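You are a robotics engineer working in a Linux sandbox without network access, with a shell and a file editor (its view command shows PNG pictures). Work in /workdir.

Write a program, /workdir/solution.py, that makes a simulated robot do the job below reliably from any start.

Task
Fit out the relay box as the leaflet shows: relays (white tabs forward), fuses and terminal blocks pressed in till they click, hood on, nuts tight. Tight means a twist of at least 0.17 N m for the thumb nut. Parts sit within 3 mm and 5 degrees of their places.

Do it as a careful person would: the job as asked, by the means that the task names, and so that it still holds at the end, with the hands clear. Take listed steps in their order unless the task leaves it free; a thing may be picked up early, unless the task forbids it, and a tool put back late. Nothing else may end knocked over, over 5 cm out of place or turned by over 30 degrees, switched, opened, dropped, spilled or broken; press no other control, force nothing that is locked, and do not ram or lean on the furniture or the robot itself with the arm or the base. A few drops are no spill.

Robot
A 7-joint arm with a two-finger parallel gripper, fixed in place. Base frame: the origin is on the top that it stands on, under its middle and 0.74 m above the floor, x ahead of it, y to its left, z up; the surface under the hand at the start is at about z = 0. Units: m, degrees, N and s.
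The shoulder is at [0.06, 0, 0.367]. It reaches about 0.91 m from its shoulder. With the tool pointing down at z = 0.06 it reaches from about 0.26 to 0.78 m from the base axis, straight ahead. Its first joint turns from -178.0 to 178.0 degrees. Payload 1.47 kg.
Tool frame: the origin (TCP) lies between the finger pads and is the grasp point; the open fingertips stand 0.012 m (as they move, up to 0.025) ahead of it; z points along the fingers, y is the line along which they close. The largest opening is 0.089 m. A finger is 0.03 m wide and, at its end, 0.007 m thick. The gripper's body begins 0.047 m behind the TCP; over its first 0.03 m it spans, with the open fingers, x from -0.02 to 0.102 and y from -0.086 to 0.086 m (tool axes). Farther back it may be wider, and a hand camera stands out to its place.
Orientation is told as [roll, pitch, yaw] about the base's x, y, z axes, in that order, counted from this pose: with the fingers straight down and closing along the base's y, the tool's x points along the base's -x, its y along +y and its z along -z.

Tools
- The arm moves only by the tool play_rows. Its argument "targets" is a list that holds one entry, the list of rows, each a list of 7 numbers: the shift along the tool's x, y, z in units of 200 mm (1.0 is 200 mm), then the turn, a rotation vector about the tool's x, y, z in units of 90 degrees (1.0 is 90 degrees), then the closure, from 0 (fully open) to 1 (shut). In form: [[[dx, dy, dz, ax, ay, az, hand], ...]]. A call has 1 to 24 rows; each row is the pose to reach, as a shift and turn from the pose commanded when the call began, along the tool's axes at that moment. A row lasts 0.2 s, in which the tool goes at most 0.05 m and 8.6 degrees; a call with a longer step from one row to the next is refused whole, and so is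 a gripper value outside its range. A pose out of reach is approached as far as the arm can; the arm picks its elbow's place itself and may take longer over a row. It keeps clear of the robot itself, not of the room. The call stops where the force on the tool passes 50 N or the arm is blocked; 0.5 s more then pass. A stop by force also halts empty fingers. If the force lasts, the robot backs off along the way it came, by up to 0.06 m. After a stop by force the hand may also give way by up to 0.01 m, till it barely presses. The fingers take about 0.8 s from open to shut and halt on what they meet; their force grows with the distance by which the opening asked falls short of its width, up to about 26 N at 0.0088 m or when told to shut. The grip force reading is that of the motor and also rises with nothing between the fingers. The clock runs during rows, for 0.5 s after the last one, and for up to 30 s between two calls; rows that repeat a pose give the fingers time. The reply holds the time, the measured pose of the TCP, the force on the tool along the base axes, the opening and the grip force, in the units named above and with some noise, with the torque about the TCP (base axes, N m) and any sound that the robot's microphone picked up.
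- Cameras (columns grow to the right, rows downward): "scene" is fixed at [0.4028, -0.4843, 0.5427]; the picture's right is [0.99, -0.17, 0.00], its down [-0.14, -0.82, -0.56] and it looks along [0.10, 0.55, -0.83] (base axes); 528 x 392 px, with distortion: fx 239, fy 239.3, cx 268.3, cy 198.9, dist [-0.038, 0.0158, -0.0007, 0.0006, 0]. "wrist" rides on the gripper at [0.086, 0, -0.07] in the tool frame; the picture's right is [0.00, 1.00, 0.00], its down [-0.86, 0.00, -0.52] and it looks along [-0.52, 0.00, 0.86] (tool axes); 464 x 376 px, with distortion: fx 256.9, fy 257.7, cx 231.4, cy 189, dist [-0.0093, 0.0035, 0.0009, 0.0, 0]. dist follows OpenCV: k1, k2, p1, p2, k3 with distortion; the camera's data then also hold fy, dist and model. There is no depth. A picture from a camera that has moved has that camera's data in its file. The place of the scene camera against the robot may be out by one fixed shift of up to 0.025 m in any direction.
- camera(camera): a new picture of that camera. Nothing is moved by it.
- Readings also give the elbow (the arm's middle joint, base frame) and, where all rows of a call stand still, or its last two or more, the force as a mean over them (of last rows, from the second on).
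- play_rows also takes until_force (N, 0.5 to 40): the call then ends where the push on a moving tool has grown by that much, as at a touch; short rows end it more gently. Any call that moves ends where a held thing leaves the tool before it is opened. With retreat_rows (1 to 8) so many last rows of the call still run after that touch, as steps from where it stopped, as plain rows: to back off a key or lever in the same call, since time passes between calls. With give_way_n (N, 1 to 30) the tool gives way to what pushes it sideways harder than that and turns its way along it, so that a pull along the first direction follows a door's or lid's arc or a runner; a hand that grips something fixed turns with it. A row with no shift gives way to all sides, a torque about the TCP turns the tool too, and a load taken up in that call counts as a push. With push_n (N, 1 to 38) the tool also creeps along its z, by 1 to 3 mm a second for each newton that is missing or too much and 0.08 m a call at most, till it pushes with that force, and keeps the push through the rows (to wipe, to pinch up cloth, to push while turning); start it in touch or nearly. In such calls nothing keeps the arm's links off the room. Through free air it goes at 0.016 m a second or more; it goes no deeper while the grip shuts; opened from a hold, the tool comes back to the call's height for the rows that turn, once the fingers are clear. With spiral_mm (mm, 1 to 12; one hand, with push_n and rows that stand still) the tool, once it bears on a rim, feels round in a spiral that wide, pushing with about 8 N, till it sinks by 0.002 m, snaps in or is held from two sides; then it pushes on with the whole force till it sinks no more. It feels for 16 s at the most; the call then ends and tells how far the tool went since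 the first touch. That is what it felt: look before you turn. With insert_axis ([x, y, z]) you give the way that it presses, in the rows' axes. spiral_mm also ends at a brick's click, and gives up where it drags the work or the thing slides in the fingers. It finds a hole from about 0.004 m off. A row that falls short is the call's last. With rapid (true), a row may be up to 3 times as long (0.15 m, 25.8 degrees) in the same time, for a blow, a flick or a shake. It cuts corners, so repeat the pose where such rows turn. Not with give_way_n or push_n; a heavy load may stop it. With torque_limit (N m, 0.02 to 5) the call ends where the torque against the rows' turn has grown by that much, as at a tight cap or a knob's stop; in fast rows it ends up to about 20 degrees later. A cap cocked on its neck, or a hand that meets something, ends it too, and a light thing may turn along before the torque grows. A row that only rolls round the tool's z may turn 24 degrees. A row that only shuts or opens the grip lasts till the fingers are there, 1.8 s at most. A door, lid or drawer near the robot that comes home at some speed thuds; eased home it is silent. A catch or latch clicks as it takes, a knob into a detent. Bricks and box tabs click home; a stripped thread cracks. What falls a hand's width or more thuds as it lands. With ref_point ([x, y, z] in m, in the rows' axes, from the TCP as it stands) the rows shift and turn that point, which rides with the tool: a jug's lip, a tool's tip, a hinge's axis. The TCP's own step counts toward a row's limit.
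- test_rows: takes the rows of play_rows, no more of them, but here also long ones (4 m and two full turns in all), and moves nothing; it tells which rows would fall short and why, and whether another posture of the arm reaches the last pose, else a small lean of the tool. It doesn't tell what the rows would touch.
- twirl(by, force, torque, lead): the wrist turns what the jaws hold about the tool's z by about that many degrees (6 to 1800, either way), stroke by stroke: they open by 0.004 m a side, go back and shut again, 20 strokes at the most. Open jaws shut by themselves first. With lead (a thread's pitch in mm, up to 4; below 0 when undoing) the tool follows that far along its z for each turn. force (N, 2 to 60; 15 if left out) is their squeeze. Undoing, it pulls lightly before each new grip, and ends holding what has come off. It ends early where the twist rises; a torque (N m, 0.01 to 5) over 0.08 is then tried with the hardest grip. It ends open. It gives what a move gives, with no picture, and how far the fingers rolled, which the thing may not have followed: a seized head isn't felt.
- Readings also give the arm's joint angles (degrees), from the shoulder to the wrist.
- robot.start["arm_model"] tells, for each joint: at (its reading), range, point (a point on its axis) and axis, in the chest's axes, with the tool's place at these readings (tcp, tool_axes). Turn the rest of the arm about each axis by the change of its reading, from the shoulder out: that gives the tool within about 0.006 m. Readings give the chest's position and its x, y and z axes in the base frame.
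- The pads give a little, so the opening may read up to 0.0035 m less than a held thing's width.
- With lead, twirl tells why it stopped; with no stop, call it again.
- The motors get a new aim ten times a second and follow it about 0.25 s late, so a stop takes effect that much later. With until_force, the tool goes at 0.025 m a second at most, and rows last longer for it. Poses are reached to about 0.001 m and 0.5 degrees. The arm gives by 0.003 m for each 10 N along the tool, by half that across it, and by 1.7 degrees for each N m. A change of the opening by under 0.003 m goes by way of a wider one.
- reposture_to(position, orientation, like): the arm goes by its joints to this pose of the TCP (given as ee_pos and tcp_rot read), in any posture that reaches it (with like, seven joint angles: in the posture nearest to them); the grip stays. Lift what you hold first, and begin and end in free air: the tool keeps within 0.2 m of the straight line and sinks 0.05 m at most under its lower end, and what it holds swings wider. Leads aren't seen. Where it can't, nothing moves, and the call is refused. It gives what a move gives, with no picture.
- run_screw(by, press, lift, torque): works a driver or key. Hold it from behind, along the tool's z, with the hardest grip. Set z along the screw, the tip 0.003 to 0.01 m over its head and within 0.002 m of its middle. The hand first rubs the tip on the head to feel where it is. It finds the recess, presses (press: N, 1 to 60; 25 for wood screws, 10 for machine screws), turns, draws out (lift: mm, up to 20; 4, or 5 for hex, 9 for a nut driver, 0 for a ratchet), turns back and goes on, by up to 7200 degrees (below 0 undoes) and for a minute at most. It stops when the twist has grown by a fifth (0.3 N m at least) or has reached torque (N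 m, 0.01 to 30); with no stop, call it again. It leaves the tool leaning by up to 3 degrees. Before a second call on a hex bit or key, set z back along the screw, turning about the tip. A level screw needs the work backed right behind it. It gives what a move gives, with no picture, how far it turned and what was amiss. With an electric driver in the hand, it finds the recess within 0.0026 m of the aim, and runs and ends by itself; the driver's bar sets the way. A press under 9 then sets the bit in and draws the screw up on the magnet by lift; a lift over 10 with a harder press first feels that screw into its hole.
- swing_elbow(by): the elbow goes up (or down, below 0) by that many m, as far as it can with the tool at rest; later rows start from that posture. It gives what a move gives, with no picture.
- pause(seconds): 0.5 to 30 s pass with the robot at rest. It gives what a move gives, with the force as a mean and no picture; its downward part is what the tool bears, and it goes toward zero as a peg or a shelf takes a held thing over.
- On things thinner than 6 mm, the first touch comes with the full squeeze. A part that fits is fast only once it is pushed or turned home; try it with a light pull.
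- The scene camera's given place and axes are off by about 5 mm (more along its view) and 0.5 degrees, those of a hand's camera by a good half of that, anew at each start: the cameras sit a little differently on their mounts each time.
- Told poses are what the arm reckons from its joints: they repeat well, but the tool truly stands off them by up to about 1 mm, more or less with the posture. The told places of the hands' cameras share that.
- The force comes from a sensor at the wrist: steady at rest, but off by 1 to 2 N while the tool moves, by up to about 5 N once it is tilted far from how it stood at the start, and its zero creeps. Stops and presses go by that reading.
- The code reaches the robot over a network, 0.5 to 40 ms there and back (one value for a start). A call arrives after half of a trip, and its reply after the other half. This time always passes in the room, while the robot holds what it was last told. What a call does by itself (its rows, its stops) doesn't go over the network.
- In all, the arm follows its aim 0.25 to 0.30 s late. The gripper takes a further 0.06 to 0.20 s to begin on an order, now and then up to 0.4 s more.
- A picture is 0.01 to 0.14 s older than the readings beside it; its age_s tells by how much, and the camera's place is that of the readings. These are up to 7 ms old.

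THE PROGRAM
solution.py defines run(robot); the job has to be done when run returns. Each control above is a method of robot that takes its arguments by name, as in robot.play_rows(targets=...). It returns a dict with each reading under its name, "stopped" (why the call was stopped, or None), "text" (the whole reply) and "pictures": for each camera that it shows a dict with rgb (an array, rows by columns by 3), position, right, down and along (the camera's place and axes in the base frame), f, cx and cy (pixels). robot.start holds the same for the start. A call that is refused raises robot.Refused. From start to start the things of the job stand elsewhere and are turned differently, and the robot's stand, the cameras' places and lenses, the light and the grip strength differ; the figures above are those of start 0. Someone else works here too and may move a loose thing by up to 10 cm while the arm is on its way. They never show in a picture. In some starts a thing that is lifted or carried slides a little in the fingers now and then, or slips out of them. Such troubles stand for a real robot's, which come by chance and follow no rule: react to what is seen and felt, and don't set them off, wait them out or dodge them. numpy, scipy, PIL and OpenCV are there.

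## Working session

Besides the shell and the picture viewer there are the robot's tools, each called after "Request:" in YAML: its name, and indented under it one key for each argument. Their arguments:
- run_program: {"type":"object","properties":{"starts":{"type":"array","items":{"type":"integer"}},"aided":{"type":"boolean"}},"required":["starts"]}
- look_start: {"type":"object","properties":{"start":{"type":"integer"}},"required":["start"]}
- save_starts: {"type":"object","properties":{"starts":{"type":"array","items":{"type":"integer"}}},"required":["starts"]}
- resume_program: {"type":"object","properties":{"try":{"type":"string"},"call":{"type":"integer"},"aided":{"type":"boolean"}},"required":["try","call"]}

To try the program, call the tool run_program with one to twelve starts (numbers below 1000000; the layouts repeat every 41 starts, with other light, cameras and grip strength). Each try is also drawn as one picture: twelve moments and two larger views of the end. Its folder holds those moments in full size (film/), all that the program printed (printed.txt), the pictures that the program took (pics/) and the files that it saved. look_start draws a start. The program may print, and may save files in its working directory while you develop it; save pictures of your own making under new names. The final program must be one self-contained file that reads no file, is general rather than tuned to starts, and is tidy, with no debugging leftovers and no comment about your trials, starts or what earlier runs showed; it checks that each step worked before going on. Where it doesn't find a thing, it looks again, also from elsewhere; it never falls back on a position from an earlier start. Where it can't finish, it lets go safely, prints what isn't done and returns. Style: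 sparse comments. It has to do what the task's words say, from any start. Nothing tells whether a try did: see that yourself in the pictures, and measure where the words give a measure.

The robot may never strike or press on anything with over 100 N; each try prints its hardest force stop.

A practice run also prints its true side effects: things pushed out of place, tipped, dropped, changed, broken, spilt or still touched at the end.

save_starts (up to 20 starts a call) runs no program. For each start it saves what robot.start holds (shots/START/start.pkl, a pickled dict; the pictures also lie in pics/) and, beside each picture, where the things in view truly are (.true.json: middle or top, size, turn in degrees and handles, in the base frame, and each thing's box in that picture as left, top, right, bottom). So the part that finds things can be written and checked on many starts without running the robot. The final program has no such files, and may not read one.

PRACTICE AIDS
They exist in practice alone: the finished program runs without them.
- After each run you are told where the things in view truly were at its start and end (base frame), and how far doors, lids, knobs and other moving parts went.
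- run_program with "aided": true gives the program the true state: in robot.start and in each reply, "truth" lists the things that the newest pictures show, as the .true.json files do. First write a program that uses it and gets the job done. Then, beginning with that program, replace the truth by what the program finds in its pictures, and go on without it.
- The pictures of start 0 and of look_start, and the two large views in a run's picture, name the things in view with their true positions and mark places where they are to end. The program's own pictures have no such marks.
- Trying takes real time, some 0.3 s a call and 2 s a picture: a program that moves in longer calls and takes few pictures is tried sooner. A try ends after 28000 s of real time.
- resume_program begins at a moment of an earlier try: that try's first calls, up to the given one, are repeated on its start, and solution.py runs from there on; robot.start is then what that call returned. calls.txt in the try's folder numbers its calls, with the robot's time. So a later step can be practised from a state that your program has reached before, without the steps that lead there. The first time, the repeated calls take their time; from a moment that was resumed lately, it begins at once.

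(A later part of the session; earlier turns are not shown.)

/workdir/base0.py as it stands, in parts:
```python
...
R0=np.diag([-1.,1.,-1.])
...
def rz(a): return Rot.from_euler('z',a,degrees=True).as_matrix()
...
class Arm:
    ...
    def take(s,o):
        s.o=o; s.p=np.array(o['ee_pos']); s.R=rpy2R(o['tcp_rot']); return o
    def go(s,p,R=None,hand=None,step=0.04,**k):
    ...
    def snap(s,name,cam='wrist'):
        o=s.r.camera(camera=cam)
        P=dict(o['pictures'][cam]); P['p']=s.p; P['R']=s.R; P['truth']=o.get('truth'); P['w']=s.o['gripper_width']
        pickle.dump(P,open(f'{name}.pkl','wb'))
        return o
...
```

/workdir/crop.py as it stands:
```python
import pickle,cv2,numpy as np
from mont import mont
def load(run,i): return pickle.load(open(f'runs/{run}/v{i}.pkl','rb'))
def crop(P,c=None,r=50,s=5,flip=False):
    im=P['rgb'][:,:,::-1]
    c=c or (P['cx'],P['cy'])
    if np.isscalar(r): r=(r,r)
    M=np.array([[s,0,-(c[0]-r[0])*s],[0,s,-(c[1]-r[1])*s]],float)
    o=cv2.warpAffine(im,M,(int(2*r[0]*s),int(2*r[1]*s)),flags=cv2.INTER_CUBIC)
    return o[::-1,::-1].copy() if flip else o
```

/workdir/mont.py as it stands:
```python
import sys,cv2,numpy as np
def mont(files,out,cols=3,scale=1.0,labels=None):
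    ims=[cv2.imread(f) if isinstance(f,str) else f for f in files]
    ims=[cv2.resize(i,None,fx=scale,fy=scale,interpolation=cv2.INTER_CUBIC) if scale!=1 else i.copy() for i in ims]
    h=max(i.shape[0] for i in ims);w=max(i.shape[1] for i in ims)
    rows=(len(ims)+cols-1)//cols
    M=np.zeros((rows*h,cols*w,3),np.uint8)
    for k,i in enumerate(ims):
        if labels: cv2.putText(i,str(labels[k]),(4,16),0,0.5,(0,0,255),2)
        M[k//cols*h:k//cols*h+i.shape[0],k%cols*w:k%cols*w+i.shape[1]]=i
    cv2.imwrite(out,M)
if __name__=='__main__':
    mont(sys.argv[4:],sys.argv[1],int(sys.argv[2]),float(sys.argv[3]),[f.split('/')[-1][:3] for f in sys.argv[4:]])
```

View /workdir/v/m.png

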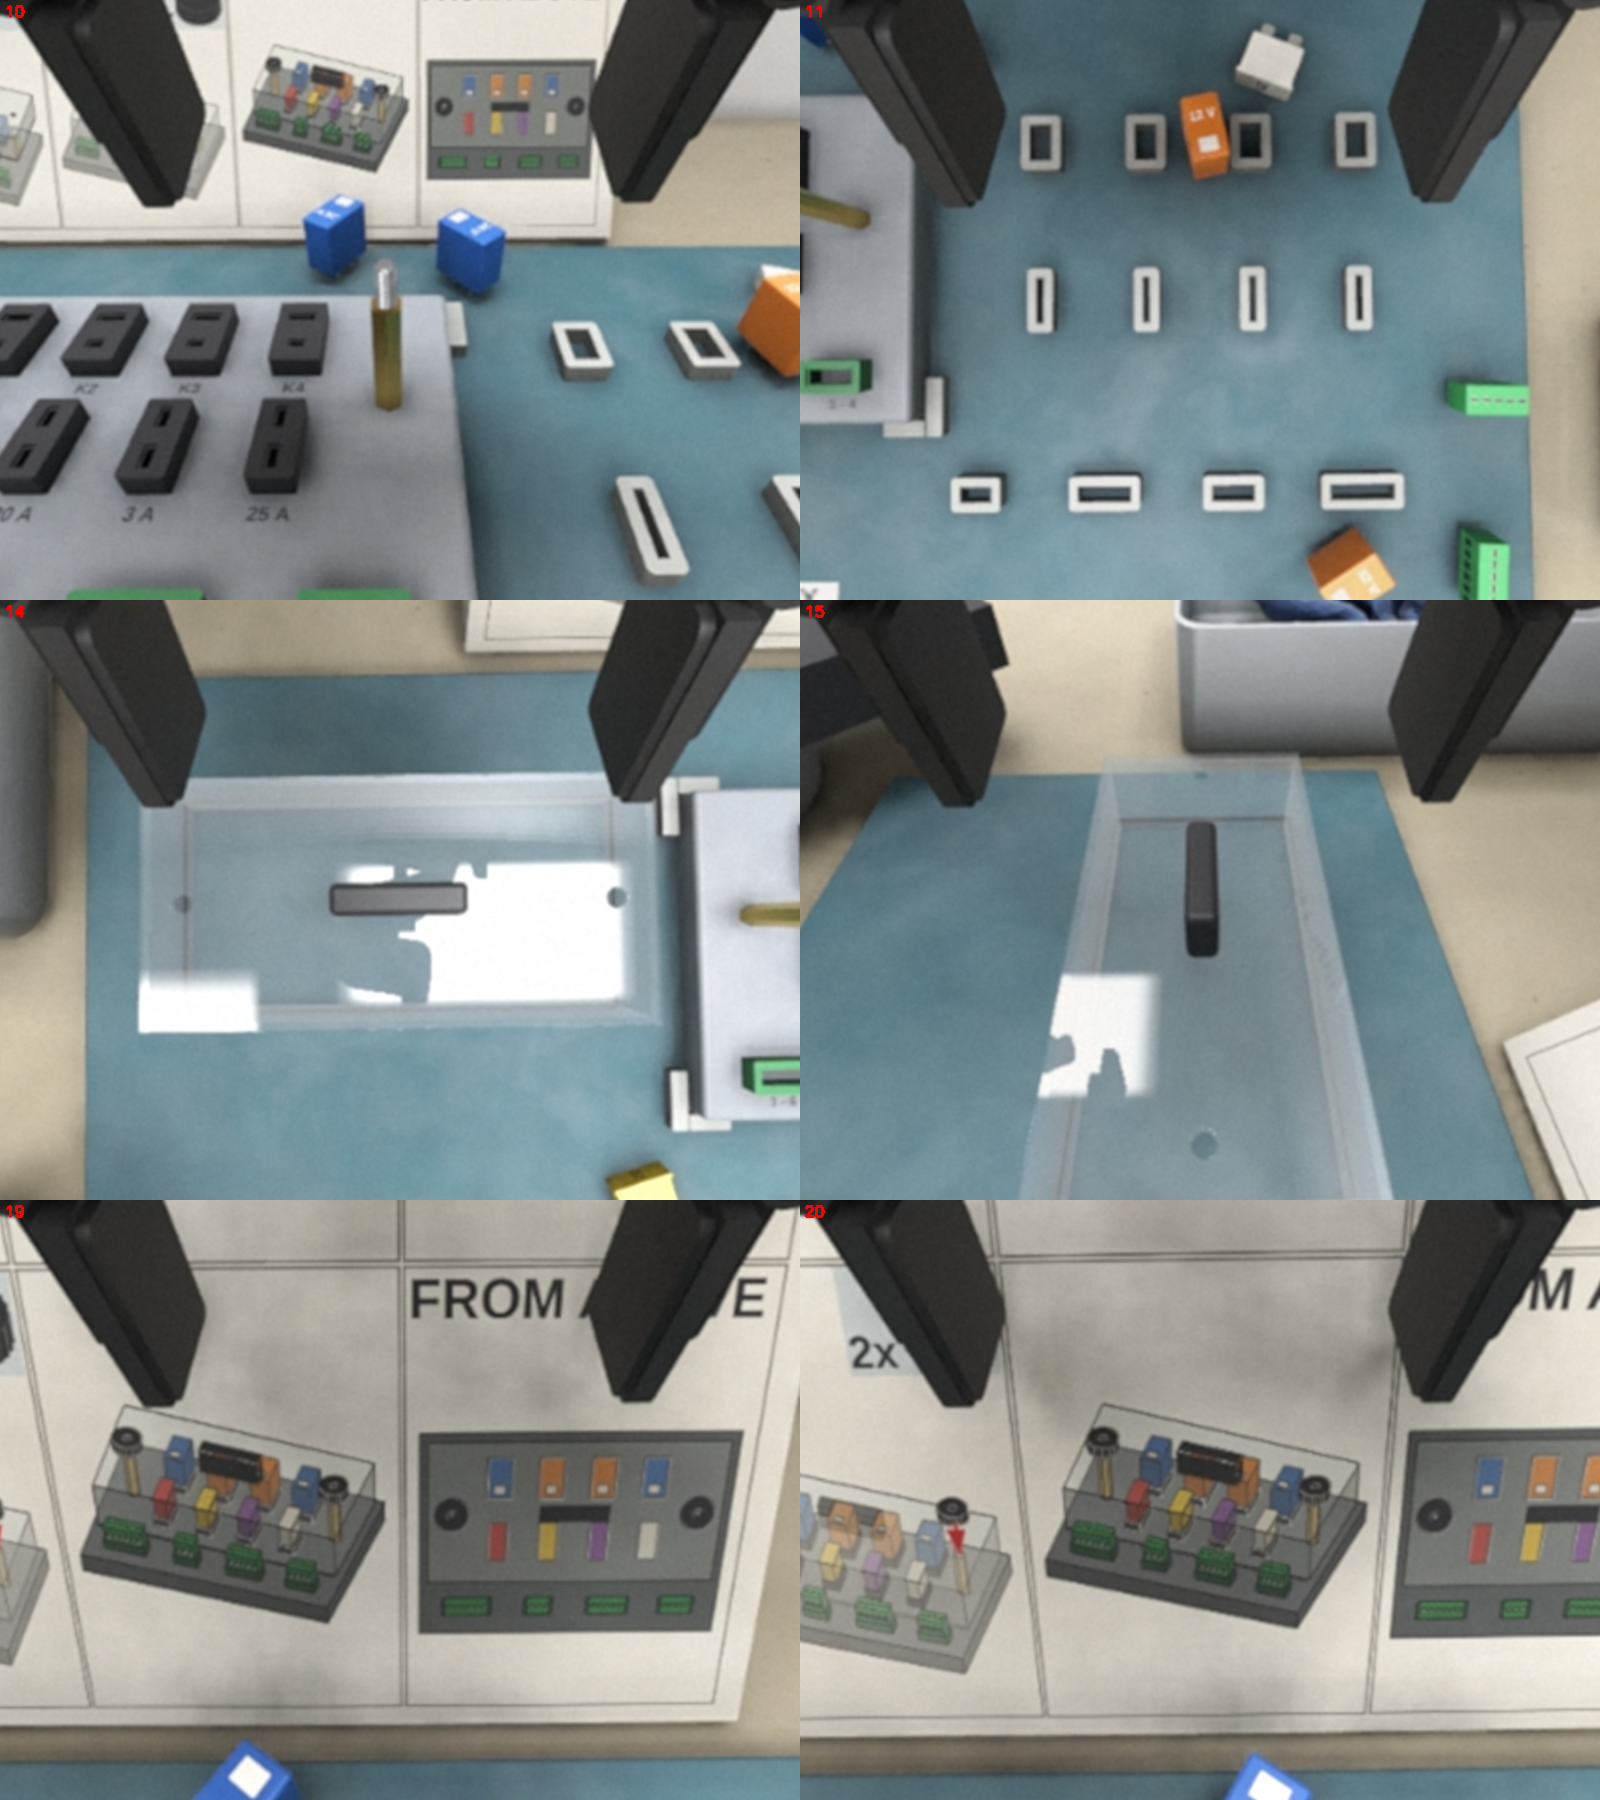

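```bash
cd /workdir; cat > vis0.py <<'E'
import numpy as np, cv2, pickle
from scipy.spatial.transform import Rotation as Rot
from scipy.optimize import least_squares
from base0 import *
def rv(w): return cv2.Rodrigues(np.asarray(w,float))[0]
class View:
    def __init__(s,P,cal=None):
        s.rgb=P['rgb']; s.img=s.rgb.astype(np.float32)
        A=np.array([P['right'],P['down'],P['along']],float).T
        u,_,vt=np.linalg.svd(A); s.R0=u@vt; s.p0=np.array(P['position'],float)
        s.f=np.array([P['f'],P.get('fy',P['f'])]); s.c=np.array([P['cx'],P['cy']]); s.k=np.array(P.get('dist',[0]*5))
        s.set(np.zeros(6) if cal is None else cal); s.P=P
    def set(s,cal):
        s.R=s.R0@rv(cal[3:6]); s.p=s.p0+s.R0@cal[:3]
    def proj(s,X):
        Y=(X-s.p)@s.R; z=np.maximum(Y[...,2],1e-3); x=Y[...,0]/z; y=Y[...,1]/z; r=np.minimum(x*x+y*y,3); k=s.k
        g=1+r*(k[0]+r*(k[1]+r*k[4]))
        return np.stack([x*g+2*k[2]*x*y+k[3]*(r+2*x*x),y*g+k[2]*(r+2*y*y)+2*k[3]*x*y],-1)*s.f+s.c
    def ray(s,uv):
        K=np.array([[s.f[0],0,s.c[0]],[0,s.f[1],s.c[1]],[0,0,1]])
        n=cv2.undistortPoints(np.array(uv,float).reshape(-1,1,2),K,s.k).reshape(-1,2)
        d=np.c_[n,np.ones(len(n))]@s.R.T
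        return d/np.linalg.norm(d,axis=1)[:,None]
    def at(s,uv,img=None):
        uv=uv.astype(np.float32)
        return cv2.remap(s.img if img is None else img,uv[...,0],uv[...,1],cv2.INTER_CUBIC,borderMode=cv2.BORDER_REPLICATE)
def ortho(v,R,t,xr,yr,res,grid=0.01):
    xs=np.arange(xr[0],xr[1],res); ys=np.arange(yr[1],yr[0],-res)
    G=np.stack([*np.meshgrid(xs,ys),np.zeros((len(ys),len(xs)))],-1)
    im=np.clip(v.at(v.proj(G@R.T+t)),0,255).astype(np.uint8)[:,:,::-1].copy()
    if grid:
        for k in range(int(np.ceil(xr[0]/grid)),int(xr[1]/grid)+1):
            for j in range(int(np.ceil(yr[0]/grid)),int(yr[1]/grid)+1):
                cv2.circle(im,(round((k*grid-xr[0])/res),round((yr[1]-j*grid)/res)),2 if k%5==0 and j%5==0 else 1,(0,0,255) if k and j else (255,0,0),-1)
    return im
E
python3 -c "
from vis0 import *
from crop import load
from mont import mont
Rb=rz(-45);B=np.array([0.488,-0.035,0])+Rb@[0,0.02,0]
mont([ortho(View(load('006_start0',i)),Rb,B+[0,0,0.032],(-0.12,0.12),(-0.09,0.09),0.0003) for i in (0,2)],'v/m.png',2)
"
```

```text
(no output)
```

View /workdir/v/m.png

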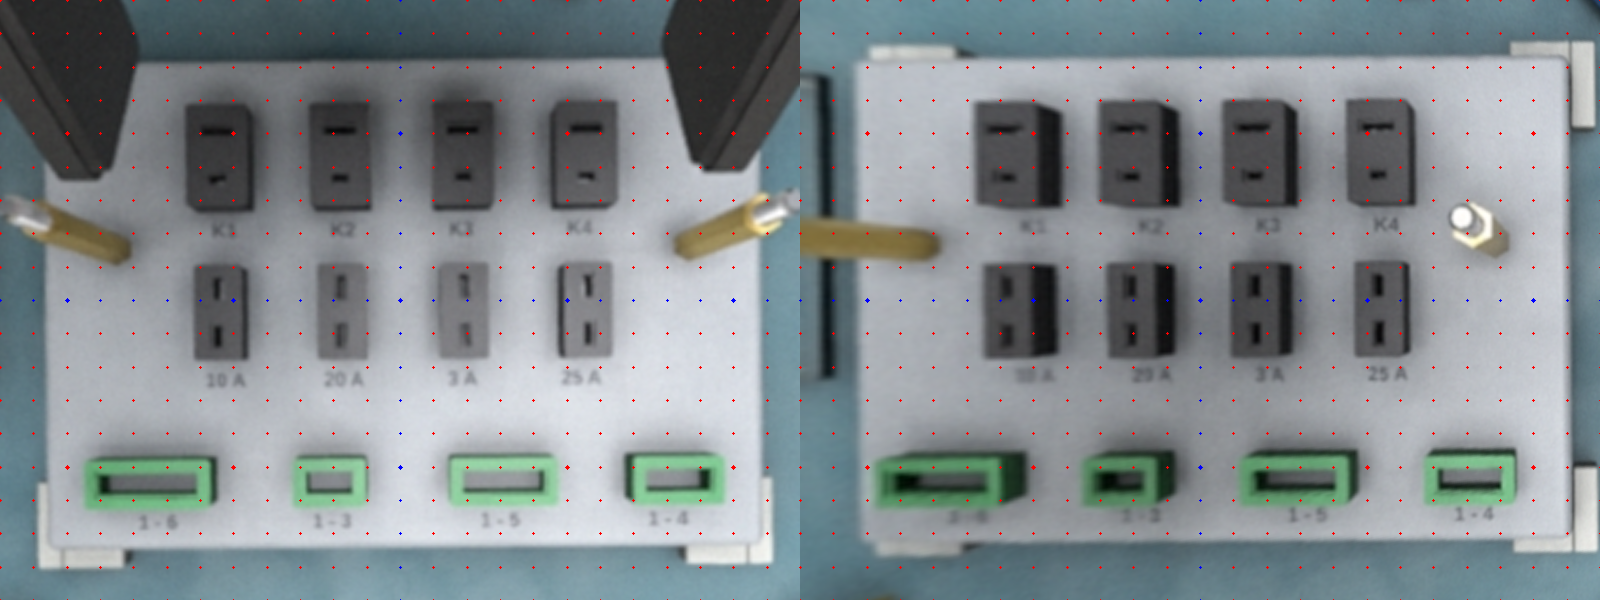

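```bash
cd /workdir; cat >> vis0.py <<'E'

def rect(x,y,a,b): return np.array([[x-a/2,y-b/2],[x+a/2,y-b/2],[x+a/2,y+b/2],[x-a/2,y+b/2]])
def disc(x,y,r,n,ph=0):
    a=np.arange(n)*2*np.pi/n+ph; return np.c_[x+r*np.cos(a),y+r*np.sin(a)]
def prism(lo,z0,z1,hi=None,edges='tsb',tag=0):
    hi=lo if hi is None else hi
    return dict(lo=np.c_[lo,np.full(len(lo),z0)],hi=np.c_[hi,np.full(len(lo),z1)],edges=edges,tag=tag)
class Shape:
    def __init__(s,pieces,step=0.002,counts=None):
        s.pieces=pieces; N=[];D=[];s.first=[];P=[];T=[];A=[];Bn=[];own=[];s.counts=[];sil=[]
        for k,q in enumerate(pieces):
            lo,hi=q['lo'],q['hi']; n=len(lo)
            side=np.cross(np.roll(lo,-1,0)-lo,hi-lo); side/=np.linalg.norm(side,axis=1)[:,None]
            up=np.array([0,0,1.])
            s.first.append(len(N)); N+=[*side,up,-up]; D+=[*(side*lo).sum(1),hi[0,2],-lo[0,2]]
            for i in range(n):
                j=(i+1)%n
                for c,a,b,n1,n2 in (('t',hi[i],hi[j],side[i],up),('b',lo[i],lo[j],side[i],-up),('s',lo[i],hi[i],side[i],side[i-1])):
                    if c not in q['edges'].lower(): continue
                    L=np.linalg.norm(b-a); m=max(1,int(L/step)) if counts is None else counts[len(s.counts)]
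                    s.counts.append(m)
                    u=(np.arange(m)+1)/(m+1)
                    P.append(a+u[:,None]*(b-a)); T+=[(b-a)/L]*m; A+=[n1]*m; Bn+=[n2]*m; own+=[k]*m; sil+=[c not in q['edges']]*m
        s.N,s.D,s.P,s.T,s.A,s.B,s.own,s.sil=map(np.array,(N,D,np.vstack(P),T,A,Bn,own,sil))
    def hit(s,eye,X):
        # entry parameter (0 at the eye, 1 at X) for each piece; inf where missed
        den=(X-eye)@s.N.T; num=s.D-s.N@eye
        den[np.abs(den)<1e-12]=1e-12
        t=num/den
        tin=np.maximum.reduceat(np.where(den<0,t,-np.inf),s.first,axis=1); tout=np.minimum.reduceat(np.where(den>0,t,np.inf),s.first,axis=1)
        return np.where((tin<tout-1e-4)&(tout>0),tin,np.inf)
    def visible(s,eye):
        d=eye-s.P; d/=np.linalg.norm(d,axis=1)[:,None]
        a=(d*s.A).sum(1); b=(d*s.B).sum(1)
        ok=np.where(s.sil,a*b<0,(np.maximum(a,b)>0)&~((np.minimum(a,b)>0)&(np.minimum(a,b)<0.12)))
        i=np.flatnonzero(ok)
        return i[s.hit(eye,s.P[i]+d[i]*3e-4).min(1)>=1]
def measure(v,X,T,r,mask=None):
    uv=v.proj(X); t=v.proj(X+T*1e-4)-uv; L=np.linalg.norm(t,axis=1); t/=L[:,None]+1e-12; n=np.c_[-t[:,1],t[:,0]]
    o=np.arange(-r-1,r+1.01,0.5)
    pr=sum(v.at(uv[:,None]+o[None,:,None]*n[:,None]+k*t[:,None]) for k in (-1,0,1))/3
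    g=np.linalg.norm(pr[:,2:]-pr[:,:-2],axis=2); o=o[1:-1]
    pk=np.zeros(g.shape,bool); pk[:,1:-1]=(g[:,1:-1]>=g[:,2:])&(g[:,1:-1]>g[:,:-2])
    sc=np.where(pk,np.sqrt(g)*np.exp(-0.5*(o/r)**2*2),0); j=np.clip(sc.argmax(1),1,len(o)-2); i=np.arange(len(j))
    a,b,c=g[i,j-1],g[i,j],g[i,j+1]
    off=o[j]+0.5*np.clip(0.5*(a-c)/np.minimum(a-2*b+c,-1e-6),-1,1)
    h,w=v.img.shape[:2]
    ok=(sc[i,j]>0)&(uv[:,0]>3)&(uv[:,0]<w-4)&(uv[:,1]>3)&(uv[:,1]<h-4)
    if mask is not None: ok&=mask[np.clip(uv[:,1].astype(int),0,h-1),np.clip(uv[:,0].astype(int),0,w-1)]==0
    return uv+off[:,None]*n,n,np.where(ok,np.clip((b-3)/12,0,1),0)
def fingermask(v):
    m=np.zeros(v.img.shape[:2],np.uint8)
    pl=np.array([[0,330],[40,325],[75,265],[100,232],[130,232],[144,282],[112,376],[0,376]])
    cv2.fillPoly(m,[pl,np.c_[464-pl[:,0],pl[:,1]]],1); return m
def draw(v,sh,R,t,s=3,c=None,r=None):
    i=sh.visible(R.T@(v.p-t)); uv=v.proj(sh.P[i]@R.T+t)
    c=uv.mean(0) if c is None else c; r=np.abs(uv-c).max(0)+8 if r is None else np.array(r)
    M=np.array([[s,0,-(c[0]-r[0])*s],[0,s,-(c[1]-r[1])*s]],float)
    o=cv2.warpAffine(v.rgb[:,:,::-1],M,(int(2*r[0]*s),int(2*r[1]*s)),flags=cv2.INTER_CUBIC)
    for q in (uv-c+r)*s: cv2.circle(o,(int(q[0]*16),int(q[1]*16)),14,(255,0,255),-1,cv2.LINE_AA,4)
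    return o[::-1,::-1].copy()
def geofit(views,build,g0,poses,cal0=None,freecal=True,radii=(5,4,3,2,2,1.5),step=0.002,free=None,groups=None,prior=None):
    # poses: list of (R,t); groups: for each view (pose index, cal index)
    keys=list(g0); g=dict(g0); free=keys if free is None else free
    groups=groups or [(0,0)]*len(views)
    cals=[np.zeros(6)]*(max(k[1] for k in groups)+1) if cal0 is None else list(cal0)
    cnt=Shape(build(g),step).counts; poses=list(poses); nv=len(views); jit=np.zeros((nv,3))
    for r in radii:
        sh=Shape(build(g),step,cnt); obs=[]
        for v,(a,b),j in zip(views,groups,jit):
            v.set(cals[b]); R,t=poses[a]; t=t+j
            i=sh.visible(R.T@(v.p-t)); obs.append((i,*measure(v,sh.P[i]@R.T+t,sh.T[i]@R.T,r,fingermask(v))))
        nf=len(free); npz=len(poses); cache={}
        def un(x):
            gg={**g,**{k:g[k]+x[i] for i,k in enumerate(free)}}
            ps=[(rv(x[nf+6*i+3:nf+6*i+6]*0.01)@R,t+x[nf+6*i:nf+6*i+3]*1e-3) for i,(R,t) in enumerate(poses)]
            o=nf+6*npz
            cs=[c+x[o+6*i:o+6*i+6]*1e-3*freecal for i,c in enumerate(cals)]
            return gg,ps,cs,jit+x[-3*nv:].reshape(-1,3)*1e-3
        def f(x):
            gg,ps,cs,jj=un(x); key=tuple(x[:nf])
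            if key not in cache: cache[key]=Shape(build(gg),step,cnt).P
            P=cache[key]; out=[]
            for v,(a,b),(i,uv,n,w),j in zip(views,groups,obs,jj):
                v.set(cs[b]); R,t=ps[a]; out.append(((v.proj(P[i]@R.T+t+j)-uv)*n).sum(1)*w)
            out+=[np.ravel(cs)/0.003*0.3,jj.ravel()/0.0004*0.5,np.array([gg[k]-g0[k] for k in free])*0.1,x[nf:]*1e-3]
            if prior: out.append(prior(gg,ps))
            return np.concatenate(out)
        x=np.zeros(nf+6*npz+6*len(cals)+3*nv)
        for it in range(3):
            e=f(x); J=np.array([(f(x+d*1e-3)-e)/1e-3 for d in np.eye(len(x))]).T
            n_obs=sum(len(o[0]) for o in obs); w=1/(1+(e/(r/5))**2); w[n_obs:]=1
            x=x-np.linalg.solve((J.T*w)@J,(J.T*w)@e)
        g,poses,cals,jit=un(x)
    print('median res',np.median(np.abs(e[:n_obs])),'jit',np.abs(jit).max()*1e3)
    for v,(a,b) in zip(views,groups): v.set(cals[b])
    return g,poses,cals,jit
E
cat > fitbox.py <<'E'
from vis0 import *
from crop import load
from mont import mont
g0=dict(zb=-9,pit=37,ry=44,ra=18,rb=30,fy=-3,fa=14,fb=28,fz=0,hy=-54,hb=14,ha=20,hp=5,hz=0,h6=-76,h3=-21,h5=31,h4=83,sx=87,sy=20,sr=4.5,sz=38,tr=2.7,tz=52,W=220,D=150)
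def build(g):
    g={k:v*1e-3 for k,v in g.items()}
    P=[prism(rect(0,0,g['W'],g['D']),-0.024,g['zb'],edges='t')]
    for k in (-1.5,-.5,.5,1.5):
        P.append(prism(rect(k*g['pit'],g['ry'],g['ra'],g['rb']),g['zb'],0,edges='TSB'))
        P.append(prism(rect(k*g['pit'],g['fy'],g['fa'],g['fb']),g['zb'],g['fz'],edges='TSB'))
    for n in (3,4,5,6): P.append(prism(rect(g[f'h{n}'],g['hy'],g['ha']+(n-3)*g['hp'],g['hb']),g['zb'],g['hz'],edges='TSB'))
    for s in (-1,1):
        P.append(prism(disc(s*g['sx'],g['sy'],g['sr'],6),g['zb'],g['sz'],edges='tSB'))
        P.append(prism(disc(s*g['sx'],g['sy'],g['tr'],12),g['sz'],g['tz'],edges='tS'))
    return P
V=[View(load('006_start0',i)) for i in range(11)]
Rb=rz(-45);B=np.array([0.488,-0.035,0.032])+Rb@[0,0.02,0]
g,ps,cs,jit=geofit(V,build,g0,[(Rb,B)],radii=(6,5,4,3,2,2,1.5))
print({k:round(float(v),2) for k,v in g.items()}); print(ps[0][1],Rot.from_matrix(ps[0][0]).as_euler('xyz',degrees=True),cs,np.round(jit*1e3,2))
sh=Shape(build(g))
mont([draw(V[i],sh,ps[0][0],ps[0][1]+jit[i],3.5,np.array([232,188]),(130,110)) for i in (2,10)],'v/m.png',2)
pickle.dump((g,ps,cs),open('box0.pkl','wb'))
E
time python3 fitbox.py
```

```text
median res 0.19887059604376156 jit 0.38797885229449863
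{'zb': -9.9, 'pit': 36.15, 'ry': 43.49, 'ra': 17.47, 'rb': 29.55, 'fy': -2.66, 'fa': 13.43, 'fb': 27.47, 'fz': 0.35, 'hy': -53.02, 'hb': 14.18, 'ha': 20.33, 'hp': 5.13, 'hz': -1.09, 'h6': -75.34, 'h3': -22.09, 'h5': 29.15, 'h4': 80.41, 'sx': 87.54, 'sy': 17.31, 'sr': 4.58, 'sz': 35.53, 'tr': 2.33, 'tz': 47.82, 'W': 219.42, 'D': 149.02}
[ 0.50243126 -0.02163629  0.03730961] [ 2.02877939e-01  1.93821495e-02 -4.50855603e+01] [array([-8.95732914e-05, -4.82226281e-04,  2.24337974e-04, -4.47559390e-03,
        9.95172081e-04,  9.60312683e-03])] [[-0.07  0.12 -0.07]
 [ 0.04  0.07 -0.26]
 [-0.06  0.25  0.23]
 [ 0.08 -0.19  0.3 ]
 [-0.02  0.07 -0.12]
 [ 0.12 -0.1   0.17]
 [ 0.13 -0.35 -0.36]
 [-0.2  -0.02 -0.39]
 [-0.08  0.29  0.34]
 [-0.13 -0.18  0.16]
 [ 0.19  0.04  0.01]]
real	0m10.900s
user	0m9.751s
sys	0m0.218s
```

View /workdir/v/m.png

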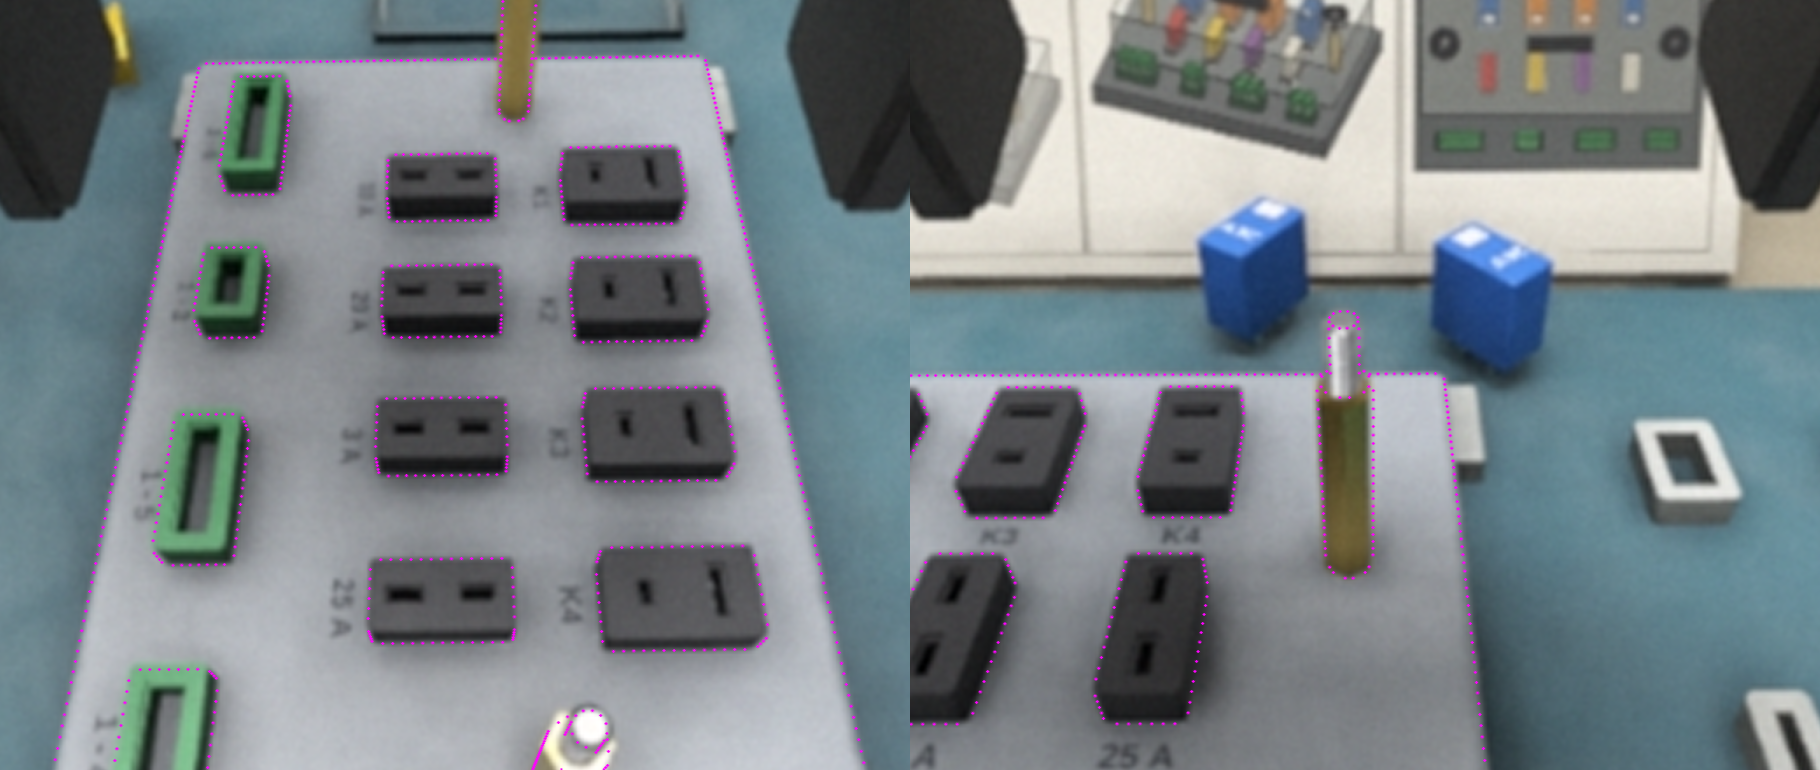

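```bash
cd /workdir; cat base0.py > solution.py; cat >> solution.py <<'E'
import sys
def run(robot):
    LOG=open('log.txt','w')
    def P(*x): print(*x,file=LOG,flush=True)
    a=Arm(robot)
    def S(tag,o=None):
        o=o or a.o
        ex={k:v for k,v in o.items() if k not in('text','pictures','truth','chest position','chest axes','elbow','joint angles',"joints allow a turn about the tool's z of",'ee_pos','tcp_rot') and v is not None}
        P(tag,np.round(Rb.T@(a.p-B)*1e3,1),o['tcp_rot'],*[f'{k[:6]}={v}' for k,v in ex.items()])
    def fine(p,R,n=2,**k):
        a.go(p,R,**k); e=[]
        for i in range(n):
            e.append((np.round((a.p-p)*1e3,1),round(Rot.from_matrix(a.R.T@R).magnitude()*57.3,2))); a.go(p,R)
        P('   fine',*e,np.round((a.p-p)*1e3,1),round(Rot.from_matrix(a.R.T@R).magnitude()*57.3,2))
    Rb=rz(-45.05); B=np.array([0.5024,-0.0215,0.0])
    w=lambda x,y,z: B+Rb@np.array([x,y,z])
    D=lambda yaw: rz(yaw-45.05)@R0
    a.go(w(0,-0.12,0.16),D(0))
    for h in (0,0.3,0.6,0.8,1):
        a.go(a.p,hand=h); a.go(a.p); S(f'hand {h}'); a.snap(f'f{int(h*10)}')
    for h in (1,0.6,0):
        a.go(w(0.03,-0.11,0.045),D(0),hand=h); a.go(a.p)
        a.go(w(0.03,-0.11,0.01),until_force=3,step=0.002); S(f'touch {h}')
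        S('pause',a.take(robot.pause(seconds=0.5)))
    a.go(w(0.03,-0.11,0.13),hand=1)
    for depth in (8,18,28,38,48):
        z=0.085+0.0245-depth*1e-3
        a.go(w(0.087,-0.02,max(z,a.p[2])),D(0)); a.go(w(0.087,-0.02,z),D(0))
        a.go(w(0.087,0.017,z),until_force=2,step=0.0015); S(f'side {depth}')
        S('pause',a.take(robot.pause(seconds=0.5)))
        a.go(w(0.087,-0.02,z))
    a.go(w(0.087,-0.02,0.14))
    # relay
    c=np.array([0.662,-0.035,0.044]); R=rz(177-90)@R0
    a.go(c+[0,0,0.09],R,hand=0.65); fine(c+[0,0,0.035],R); a.snap('r0'); S('above')
    fine(c+[0,0,0.008],R)
    a.go(a.p,hand=1); S('shut'); a.snap('r1')
    a.go(a.p+[0,0,0.09]); S('lift'); a.snap('r2')
    R=D(-90)
    a.go(w(0.054,0.043,0.15),R)
    fine(w(0.054,0.043,0.038+0.028+0.008+0.012),R); S('over'); a.snap('r3')
    for i in range(6):
        a.go(a.p-[0,0,0.02],until_force=4,step=0.001); S('press'); S('pause',a.take(robot.pause(seconds=0.5)))
        if 'click' in a.o['text'] or a.o['ft_force'][2]>25: break
    a.snap('r4')
    o=a.take(robot.play_rows(targets=[[[0,0,0,0,0,0,1]]*3],push_n=25,spiral_mm=3)); S('spiral'); P(o['text'])
    a.go(a.p+[0,0,0.003],until_force=8,step=0.001); S('pull'); S('pause',a.take(robot.pause(seconds=0.5)))
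    a.go(a.p,hand=0.7); S('open')
    a.go(a.p+[0,0,0.06]); a.snap('r5')
E
```

```text
(no output)
```

Request:
run_program:
  starts: [0]

```text
start 0: the program ran to its end; ended at 108 s after 91 calls; force stops 0; side effects: none; picture: runs/007_start0/film.png
truly, at the start (base frame, m): clear hood middle [0.346, 0.17, 0.044], turned -45.0 degrees; blue relay middle [0.662, -0.035, 0.026], turned 177.0 degrees; orange relay middle [0.618, -0.335, 0.026], turned -103.0 degrees; orange relay middle [0.711, -0.156, 0.026], turned -33.0 degrees; blue relay middle [0.627, 0.019, 0.026], turned 101.0 degrees; red fuse middle [0.529, -0.373, 0.005], turned 128.0 degrees; yellow fuse middle [0.326, -0.013, 0.013], turned 62.0 degrees; purple fuse middle [0.484, -0.308, 0.005], turned 109.0 degrees; white fuse middle [0.766, -0.149, 0.013], turned -156.0 degrees; six-way terminal block middle [0.659, -0.382, 0.021], turned 41.0 degrees; three-way terminal block middle [0.566, -0.335, 0.021], turned 160.0 degrees; five-way terminal block middle [0.717, -0.33, 0.021], turned 133.0 degrees; four-way terminal block middle [0.365, -0.093, 0.021], turned 103.0 degrees; thumb nut middle [0.315, -0.101, 0.009], turned -64.0 degrees; thumb nut middle [0.274, -0.022, 0.015], turned 48.0 degrees; relay kit board middle [0.488, -0.035, 0.009], turned -45.0 degrees
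truly, at the end (base frame, m): clear hood middle [0.346, 0.17, 0.044], turned -45.0 degrees; blue relay middle [0.571, -0.029, 0.047], turned -45.0 degrees; orange relay middle [0.618, -0.335, 0.026], turned -103.0 degrees; orange relay middle [0.711, -0.156, 0.026], turned -33.0 degrees; blue relay middle [0.627, 0.019, 0.026], turned 101.0 degrees; red fuse middle [0.529, -0.373, 0.005], turned 128.0 degrees; yellow fuse middle [0.326, -0.013, 0.013], turned 62.0 degrees; purple fuse middle [0.484, -0.308, 0.005], turned 109.0 degrees; white fuse middle [0.766, -0.148, 0.013], turned -156.0 degrees; six-way terminal block middle [0.659, -0.382, 0.021], turned 41.0 degrees; three-way terminal block middle [0.566, -0.335, 0.021], turned 160.0 degrees; five-way terminal block middle [0.717, -0.33, 0.021], turned 133.0 degrees; four-way terminal block middle [0.365, -0.093, 0.021], turned 103.0 degrees; thumb nut middle [0.315, -0.101, 0.009], turned -64.0 degrees; thumb nut middle [0.274, -0.022, 0.015], turned 48.0 degrees; relay box base middle [0.502, -0.021, 0.047], turned -45.0 degrees
```

```bash
cd /workdir; cat $(ls -d runs/* | tail -1)/log.txt
```

```text
hand 0 [   0.3 -119.6  159.9] [0.1, -0.1, -44.9] time_s=3.9 ft_for=[-0.2, -0.2, 0.0] mean f=[-0.18, -0.15, -0.05] wrist_=[0.04, -0.02, 0.01] grippe=0.0887 grasp_=0.0
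hand 0.3 [   0.3 -119.6  159.9] [0.1, -0.1, -44.9] time_s=5.8 ft_for=[0.0, -0.1, -0.1] mean f=[-0.1, -0.15, -0.11] wrist_=[0.02, 0.0, 0.0] grippe=0.0619 grasp_=0.1
hand 0.6 [   0.2 -119.5  159.9] [0.1, -0.1, -44.9] time_s=7.7 ft_for=[-0.2, -0.1, -0.2] mean f=[-0.16, -0.1, -0.09] wrist_=[0.03, -0.01, 0.01] grippe=0.0359 grasp_=0.1
hand 0.8 [   0.2 -119.5  159.8] [0.1, -0.1, -44.9] time_s=9.7 ft_for=[-0.3, 0.0, -0.1] mean f=[-0.26, -0.02, -0.14] wrist_=[0.02, -0.04, 0.0] grippe=0.0181 grasp_=0.0
hand 1 [   0.2 -119.5  159.8] [0.1, -0.1, -44.9] time_s=11.4 ft_for=[-0.2, 0.0, -0.1] mean f=[-0.2, 0.06, -0.18] wrist_=[0.01, -0.02, 0.01] grippe=0.0 grasp_=21.1
touch 1 [  29.9 -110.5   32.4] [0.0, 0.1, -45.1] stoppe=stopped in row 8: the force on the tool changed by as much as was asked; the commanded pose now lies on the row's line, as far along as the tool got time_s=15.5 ft_for=[0.1, -0.2, 0.0] wrist_=[0.0, 0.0, 0.0] grippe=0.0 grasp_=21.7 stoppe=the force on the tool changed by as much as was asked; the commanded pose now lies on the row's line, as far along as the tool got
pause [  29.6 -110.2   32.4] [0.0, 0.2, -45.1] time_s=16.5 ft_for=[-0.2, 0.0, -0.1] mean f=[-0.29, 0.11, 0.34] wrist_=[0.02, -0.01, 0.01] grippe=0.0 grasp_=21.6
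touch 0.6 [  29.9 -110.2   32.3] [0.0, 0.2, -45.1] stoppe=stopped in row 9: the force on the tool changed by as much as was asked; the commanded pose now lies on the row's line, as far along as the tool got time_s=20.8 ft_for=[-0.1, 0.1, 0.7] wrist_=[0.03, 0.02, 0.01] grippe=0.0359 grasp_=0.0 stoppe=the force on the tool changed by as much as was asked; the commanded pose now lies on the row's line, as far along as the tool got
pause [  29.9 -110.3   32.3] [0.0, 0.2, -45.1] time_s=21.8 ft_for=[-0.2, 0.0, 0.5] mean f=[-0.19, 0.11, 0.56] wrist_=[0.06, -0.01, 0.0] grippe=0.0359 grasp_=0.2
touch 0 [  30.6 -108.9   40.7] [-0.1, -0.4, -45.3] stoppe=stopped in row 5: the force on the tool changed by as much as was asked; the commanded pose now lies on the row's line, as far along as the tool got time_s=25.4 ft_for=[-1.2, -0.5, 1.9] wrist_=[0.04, -0.08, 0.01] grippe=0.0891 grasp_=0.4 stoppe=the force on the tool changed by as much as was asked; the commanded pose now lies on the row's line, as far along as the tool got
pause [  29.9 -109.9   41.1] [-0.1, -0.4, -45.4] time_s=26.4 ft_for=[-0.4, -1.5, 1.4] mean f=[-0.86, -1.02, 1.4] wrist_=[0.04, -0.05, -0.04] grippe=0.0891 grasp_=0.1
side 8 [ 86.5   8.3 101.5] [0.1, 0.0, -45.1] stoppe=stopped in row 22: the force on the tool changed by as much as was asked; the commanded pose now lies on the row's line, as far along as the tool got time_s=34.4 ft_for=[-0.7, -1.1, 0.0] wrist_=[0.04, -0.06, 0.0] grippe=0.0 grasp_=21.2 stoppe=the force on the tool changed by as much as was asked; the commanded pose now lies on the row's line, as far along as the tool got
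pause [ 86.3   8.3 101.5] [0.1, 0.0, -45.1] time_s=35.4 ft_for=[-0.6, -0.6, 0.2] mean f=[-0.47, -0.73, 0.09] wrist_=[0.04, -0.07, 0.0] grippe=0.0 grasp_=20.6
side 18 [87.2  1.7 91.3] [-0.3, -0.2, -45.1] stoppe=stopped in row 18: the force on the tool changed by as much as was asked; the commanded pose now lies on the row's line, as far along as the tool got time_s=41.8 ft_for=[-0.4, -0.6, 0.2] wrist_=[0.02, -0.02, 0.01] grippe=0.0 grasp_=21.5 stoppe=the force on the tool changed by as much as was asked; the commanded pose now lies on the row's line, as far along as the tool got
pause [87.1  1.6 91.3] [-0.3, -0.2, -45.1] time_s=42.8 ft_for=[-0.4, -0.1, 0.1] mean f=[-0.41, -0.35, 0.12] wrist_=[0.02, -0.06, 0.0] grippe=0.0 grasp_=21.7
side 28 [86.9 -0.4 81.6] [0.1, 0.1, -45.1] stoppe=stopped in row 15: the force on the tool changed by as much as was asked; the commanded pose now lies on the row's line, as far along as the tool got time_s=48.6 ft_for=[-0.2, -0.5, 0.3] wrist_=[0.03, 0.01, 0.0] grippe=0.0 grasp_=21.1 stoppe=the force on the tool changed by as much as was asked; the commanded pose now lies on the row's line, as far along as the tool got
pause [86.9 -0.4 81.6] [0.1, 0.1, -45.1] time_s=49.6 ft_for=[-0.2, -0.2, 0.2] mean f=[-0.19, -0.53, 0.17] wrist_=[0.02, -0.01, 0.01] grippe=0.0 grasp_=21.1
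side 38 [86.7 -0.6 71.5] [0.1, 0.3, -45.0] stoppe=stopped in row 16: the force on the tool changed by as much as was asked; the commanded pose now lies on the row's line, as far along as the tool got time_s=55.7 ft_for=[0.0, -0.3, 0.0] wrist_=[0.02, 0.0, 0.01] grippe=0.0 grasp_=21.4 stoppe=the force on the tool changed by as much as was asked; the commanded pose now lies on the row's line, as far along as the tool got
pause [86.6 -0.7 71.5] [0.1, 0.3, -45.0] time_s=56.7 ft_for=[-0.2, -0.2, 0.2] mean f=[-0.19, -0.32, 0.09] wrist_=[0.01, -0.02, 0.01] grippe=0.0 grasp_=21.0
side 48 [86.1 -4.6 62. ] [-0.2, 0.0, -45.0] stoppe=stopped in row 13: the force on the tool changed by as much as was asked; the commanded pose now lies on the row's line, as far along as the tool got time_s=62.0 ft_for=[-0.1, -0.2, 0.3] wrist_=[0.04, -0.02, -0.01] grippe=0.0 grasp_=21.3 stoppe=the force on the tool changed by as much as was asked; the commanded pose now lies on the row's line, as far along as the tool got
pause [86.1 -4.8 61.8] [-0.2, 0.0, -45.0] time_s=63.0 ft_for=[-0.1, -0.3, 0.3] mean f=[-0.12, -0.33, 0.25] wrist_=[0.06, -0.01, 0.0] grippe=0.0 grasp_=21.8
   fine (array([-0.4, -0.9,  0.4]), 0.22) (array([-0.7,  0.5, -0.1]), 0.22) [0.2 0.2 0. ] 0.51
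above [122.3 103.7  79. ] [-0.3, 0.1, 87.4] time_s=71.2 ft_for=[-0.2, -0.3, 0.0] wrist_=[0.06, -0.03, -0.01] grippe=0.0308 grasp_=0.1
   fine (array([0.5, 0. , 0.6]), 0.46) (array([-0.1,  0. , -0.6]), 0.35) [ 0.  -0.3  0.3] 0.54
shut [122.5 103.1  52.3] [-0.4, -0.2, 87.3] time_s=74.6 ft_for=[-0.3, 0.1, 0.0] mean f=[-0.23, -0.05, -0.05] wrist_=[-0.01, -0.04, 0.0] grippe=0.016 grasp_=26.1
lift [122.4 103.2 141.9] [-0.4, -0.2, 87.3] time_s=75.8 ft_for=[-0.2, -0.3, -0.2] wrist_=[0.05, -0.03, -0.01] grippe=0.016 grasp_=25.7
   fine (array([ 0.2, -0.3,  0. ]), 0.27) (array([-0.3,  0. ,  0.4]), 0.39) [-0.6 -0.1 -0.3] 0.27
over [53.6 42.5 85.7] [-0.2, -0.1, -134.9] time_s=82.4 ft_for=[-0.5, -0.3, -0.1] wrist_=[0.07, -0.07, 0.0] grippe=0.016 grasp_=26.1
press [54.1 43.1 79.7] [-0.2, -0.1, -134.9] stoppe=stopped in row 10: the force on the tool changed by as much as was asked; the commanded pose now lies on the row's line, as far along as the tool got time_s=84.8 ft_for=[0.3, 0.2, -0.1] wrist_=[0.06, -0.07, 0.0] grippe=0.016 grasp_=26.3 stoppe=the force on the tool changed by as much as was asked; the commanded pose now lies on the row's line, as far along as the tool got
pause [54.1 43.1 79.7] [-0.2, -0.1, -134.9] time_s=85.8 ft_for=[0.0, 0.2, -0.2] mean f=[0.19, 0.24, -0.26] wrist_=[0.04, -0.05, 0.01] grippe=0.016 grasp_=25.9
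press [54.1 43.1 79.7] [-0.2, -0.1, -134.9] stoppe=stopped in row 4: the force on the tool changed by as much as was asked; the commanded pose now lies on the row's line, as far along as the tool got time_s=87.1 ft_for=[-0.2, 0.2, 0.1] wrist_=[0.03, -0.04, 0.0] grippe=0.016 grasp_=26.1 stoppe=the force on the tool changed by as much as was asked; the commanded pose now lies on the row's line, as far along as the tool got
pause [54.1 43.1 79.7] [-0.2, -0.1, -134.9] time_s=88.1 ft_for=[-0.2, 0.0, 0.0] mean f=[-0.21, 0.1, 0.02] wrist_=[0.04, -0.05, 0.0] grippe=0.016 grasp_=26.2
press [54.1 43.1 79.7] [-0.2, -0.1, -134.9] stoppe=stopped in row 4: the force on the tool changed by as much as was asked; the commanded pose now lies on the row's line, as far along as the tool got time_s=89.4 ft_for=[-0.2, -0.2, 0.0] wrist_=[0.06, -0.04, 0.0] grippe=0.016 grasp_=25.7 stoppe=the force on the tool changed by as much as was asked; the commanded pose now lies on the row's line, as far along as the tool got
pause [54.1 43.1 79.7] [-0.2, -0.1, -134.9] time_s=90.4 ft_for=[0.0, -0.4, 0.1] mean f=[-0.22, -0.25, 0.1] wrist_=[0.09, -0.01, 0.0] grippe=0.016 grasp_=26.5
press [54.1 43.1 79.7] [-0.2, -0.1, -134.9] stoppe=stopped in row 4: the force on the tool changed by as much as was asked; the commanded pose now lies on the row's line, as far along as the tool got time_s=91.7 ft_for=[0.0, -0.2, 0.4] wrist_=[0.06, -0.03, 0.0] grippe=0.016 grasp_=25.8 stoppe=the force on the tool changed by as much as was asked; the commanded pose now lies on the row's line, as far along as the tool got
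pause [54.1 43.1 79.7] [-0.2, -0.1, -134.9] time_s=92.7 ft_for=[0.0, -0.2, 0.1] mean f=[-0.06, -0.2, 0.09] wrist_=[0.06, 0.0, 0.0] grippe=0.016 grasp_=25.7
press [54.1 43.1 79.7] [-0.2, -0.1, -134.9] stoppe=stopped in row 4: the force on the tool changed by as much as was asked; the commanded pose now lies on the row's line, as far along as the tool got time_s=94.0 ft_for=[0.0, -0.3, 0.2] wrist_=[0.08, -0.02, 0.0] grippe=0.016 grasp_=26.4 stoppe=the force on the tool changed by as much as was asked; the commanded pose now lies on the row's line, as far along as the tool got
pause [54.1 43.1 79.7] [-0.2, -0.1, -134.9] time_s=95.0 ft_for=[-0.1, 0.0, 0.2] mean f=[-0.12, -0.07, 0.18] wrist_=[0.04, -0.02, 0.0] grippe=0.016 grasp_=26.2
press [54.1 43.1 79.7] [-0.2, -0.1, -134.9] stoppe=stopped in row 4: the force on the tool changed by as much as was asked; the commanded pose now lies on the row's line, as far along as the tool got time_s=96.3 ft_for=[0.2, 0.0, 0.3] wrist_=[0.04, 0.02, 0.0] grippe=0.016 grasp_=25.7 stoppe=the force on the tool changed by as much as was asked; the commanded pose now lies on the row's line, as far along as the tool got
pause [54.1 43.1 79.7] [-0.2, -0.1, -134.9] time_s=97.3 ft_for=[0.1, -0.2, 0.1] mean f=[-0.03, -0.02, 0.17] wrist_=[0.06, 0.0, -0.02] grippe=0.016 grasp_=26.0
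spiral [53.7 43.6 72.8] [-0.3, -0.4, -135.1] stoppe=stopped in row 3: it sank and bears again, or is held from two sides; the commanded pose is now the measured one time_s=103.7 ft_for=[-1.0, 0.0, 0.9] mean f=[-2.45, 0.55, 9.12] wrist_=[0.07, -0.1, 0.02] grippe=0.016 grasp_=25.9 the to=[0.0, 0.0003, -0.0064] heard=snap stoppe=it sank and bears again, or is held from two sides; the commanded pose is now the measured one
time_s: 103.7
ee_pos: [0.5712, -0.0287, 0.0728]
tcp_rot: [-0.3, -0.4, -135.1]
ft_force: [-1.0, 0.0, 0.9]
mean force: [-2.45, 0.55, 9.12]
wrist_torque: [0.07, -0.1, 0.02]
gripper_width: 0.016
grasp_force: 25.9
joint angles: [-148.2, -40.6, 144.8, 115.6, 39.0, 36.5, -74.5]
elbow: [0.2658, 0.0922, 0.5609]
joints allow a turn about the tool's z of: [260.0, -120.0]
the tool went since the first touch: [0.0, 0.0003, -0.0064]
chest position: [0.0, 0.0002, 0.3671]
chest axes: [[1.0, 0.0, 0.0], [0.0, 1.0, 0.0], [0.0, 0.0, 1.0]]
heard: snap
stopped in row 3: it sank and bears again, or is held from two sides; the commanded pose is now the measured one
pull [53.7 43.6 72.9] [-0.3, -0.4, -135.1] stoppe=stopped in row 4: the force on the tool changed by as much as was asked; the commanded pose now lies on the row's line, as far along as the tool got time_s=105.3 ft_for=[-0.7, 0.0, -0.1] wrist_=[0.05, -0.07, -0.02] grippe=0.016 grasp_=25.8 stoppe=the force on the tool changed by as much as was asked; the commanded pose now lies on the row's line, as far along as the tool got
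pause [53.7 43.6 72.9] [-0.3, -0.4, -135.1] time_s=106.3 ft_for=[-0.5, -0.3, 0.1] mean f=[-0.52, -0.14, 0.07] wrist_=[0.09, -0.1, -0.01] grippe=0.016 grasp_=25.9
open [53.7 43.6 72.8] [-0.3, -0.5, -135.1] time_s=107.3 ft_for=[-0.4, -0.2, 0.3] mean f=[-0.42, -0.14, 0.17] wrist_=[0.04, -0.05, 0.0] grippe=0.0268 grasp_=0.1
```

```bash
cd /workdir; python3 -c "
from crop import *
L=lambda n: pickle.load(open(f'runs/007_start0/{n}.pkl','rb'))
N=['f10','f6','r0','r1','r3','r5']
mont([crop(L(n),(232,270),(120,105),2.5) for n in N],'v/m.png',3,1,N)
"
```

```text
(no output)
```

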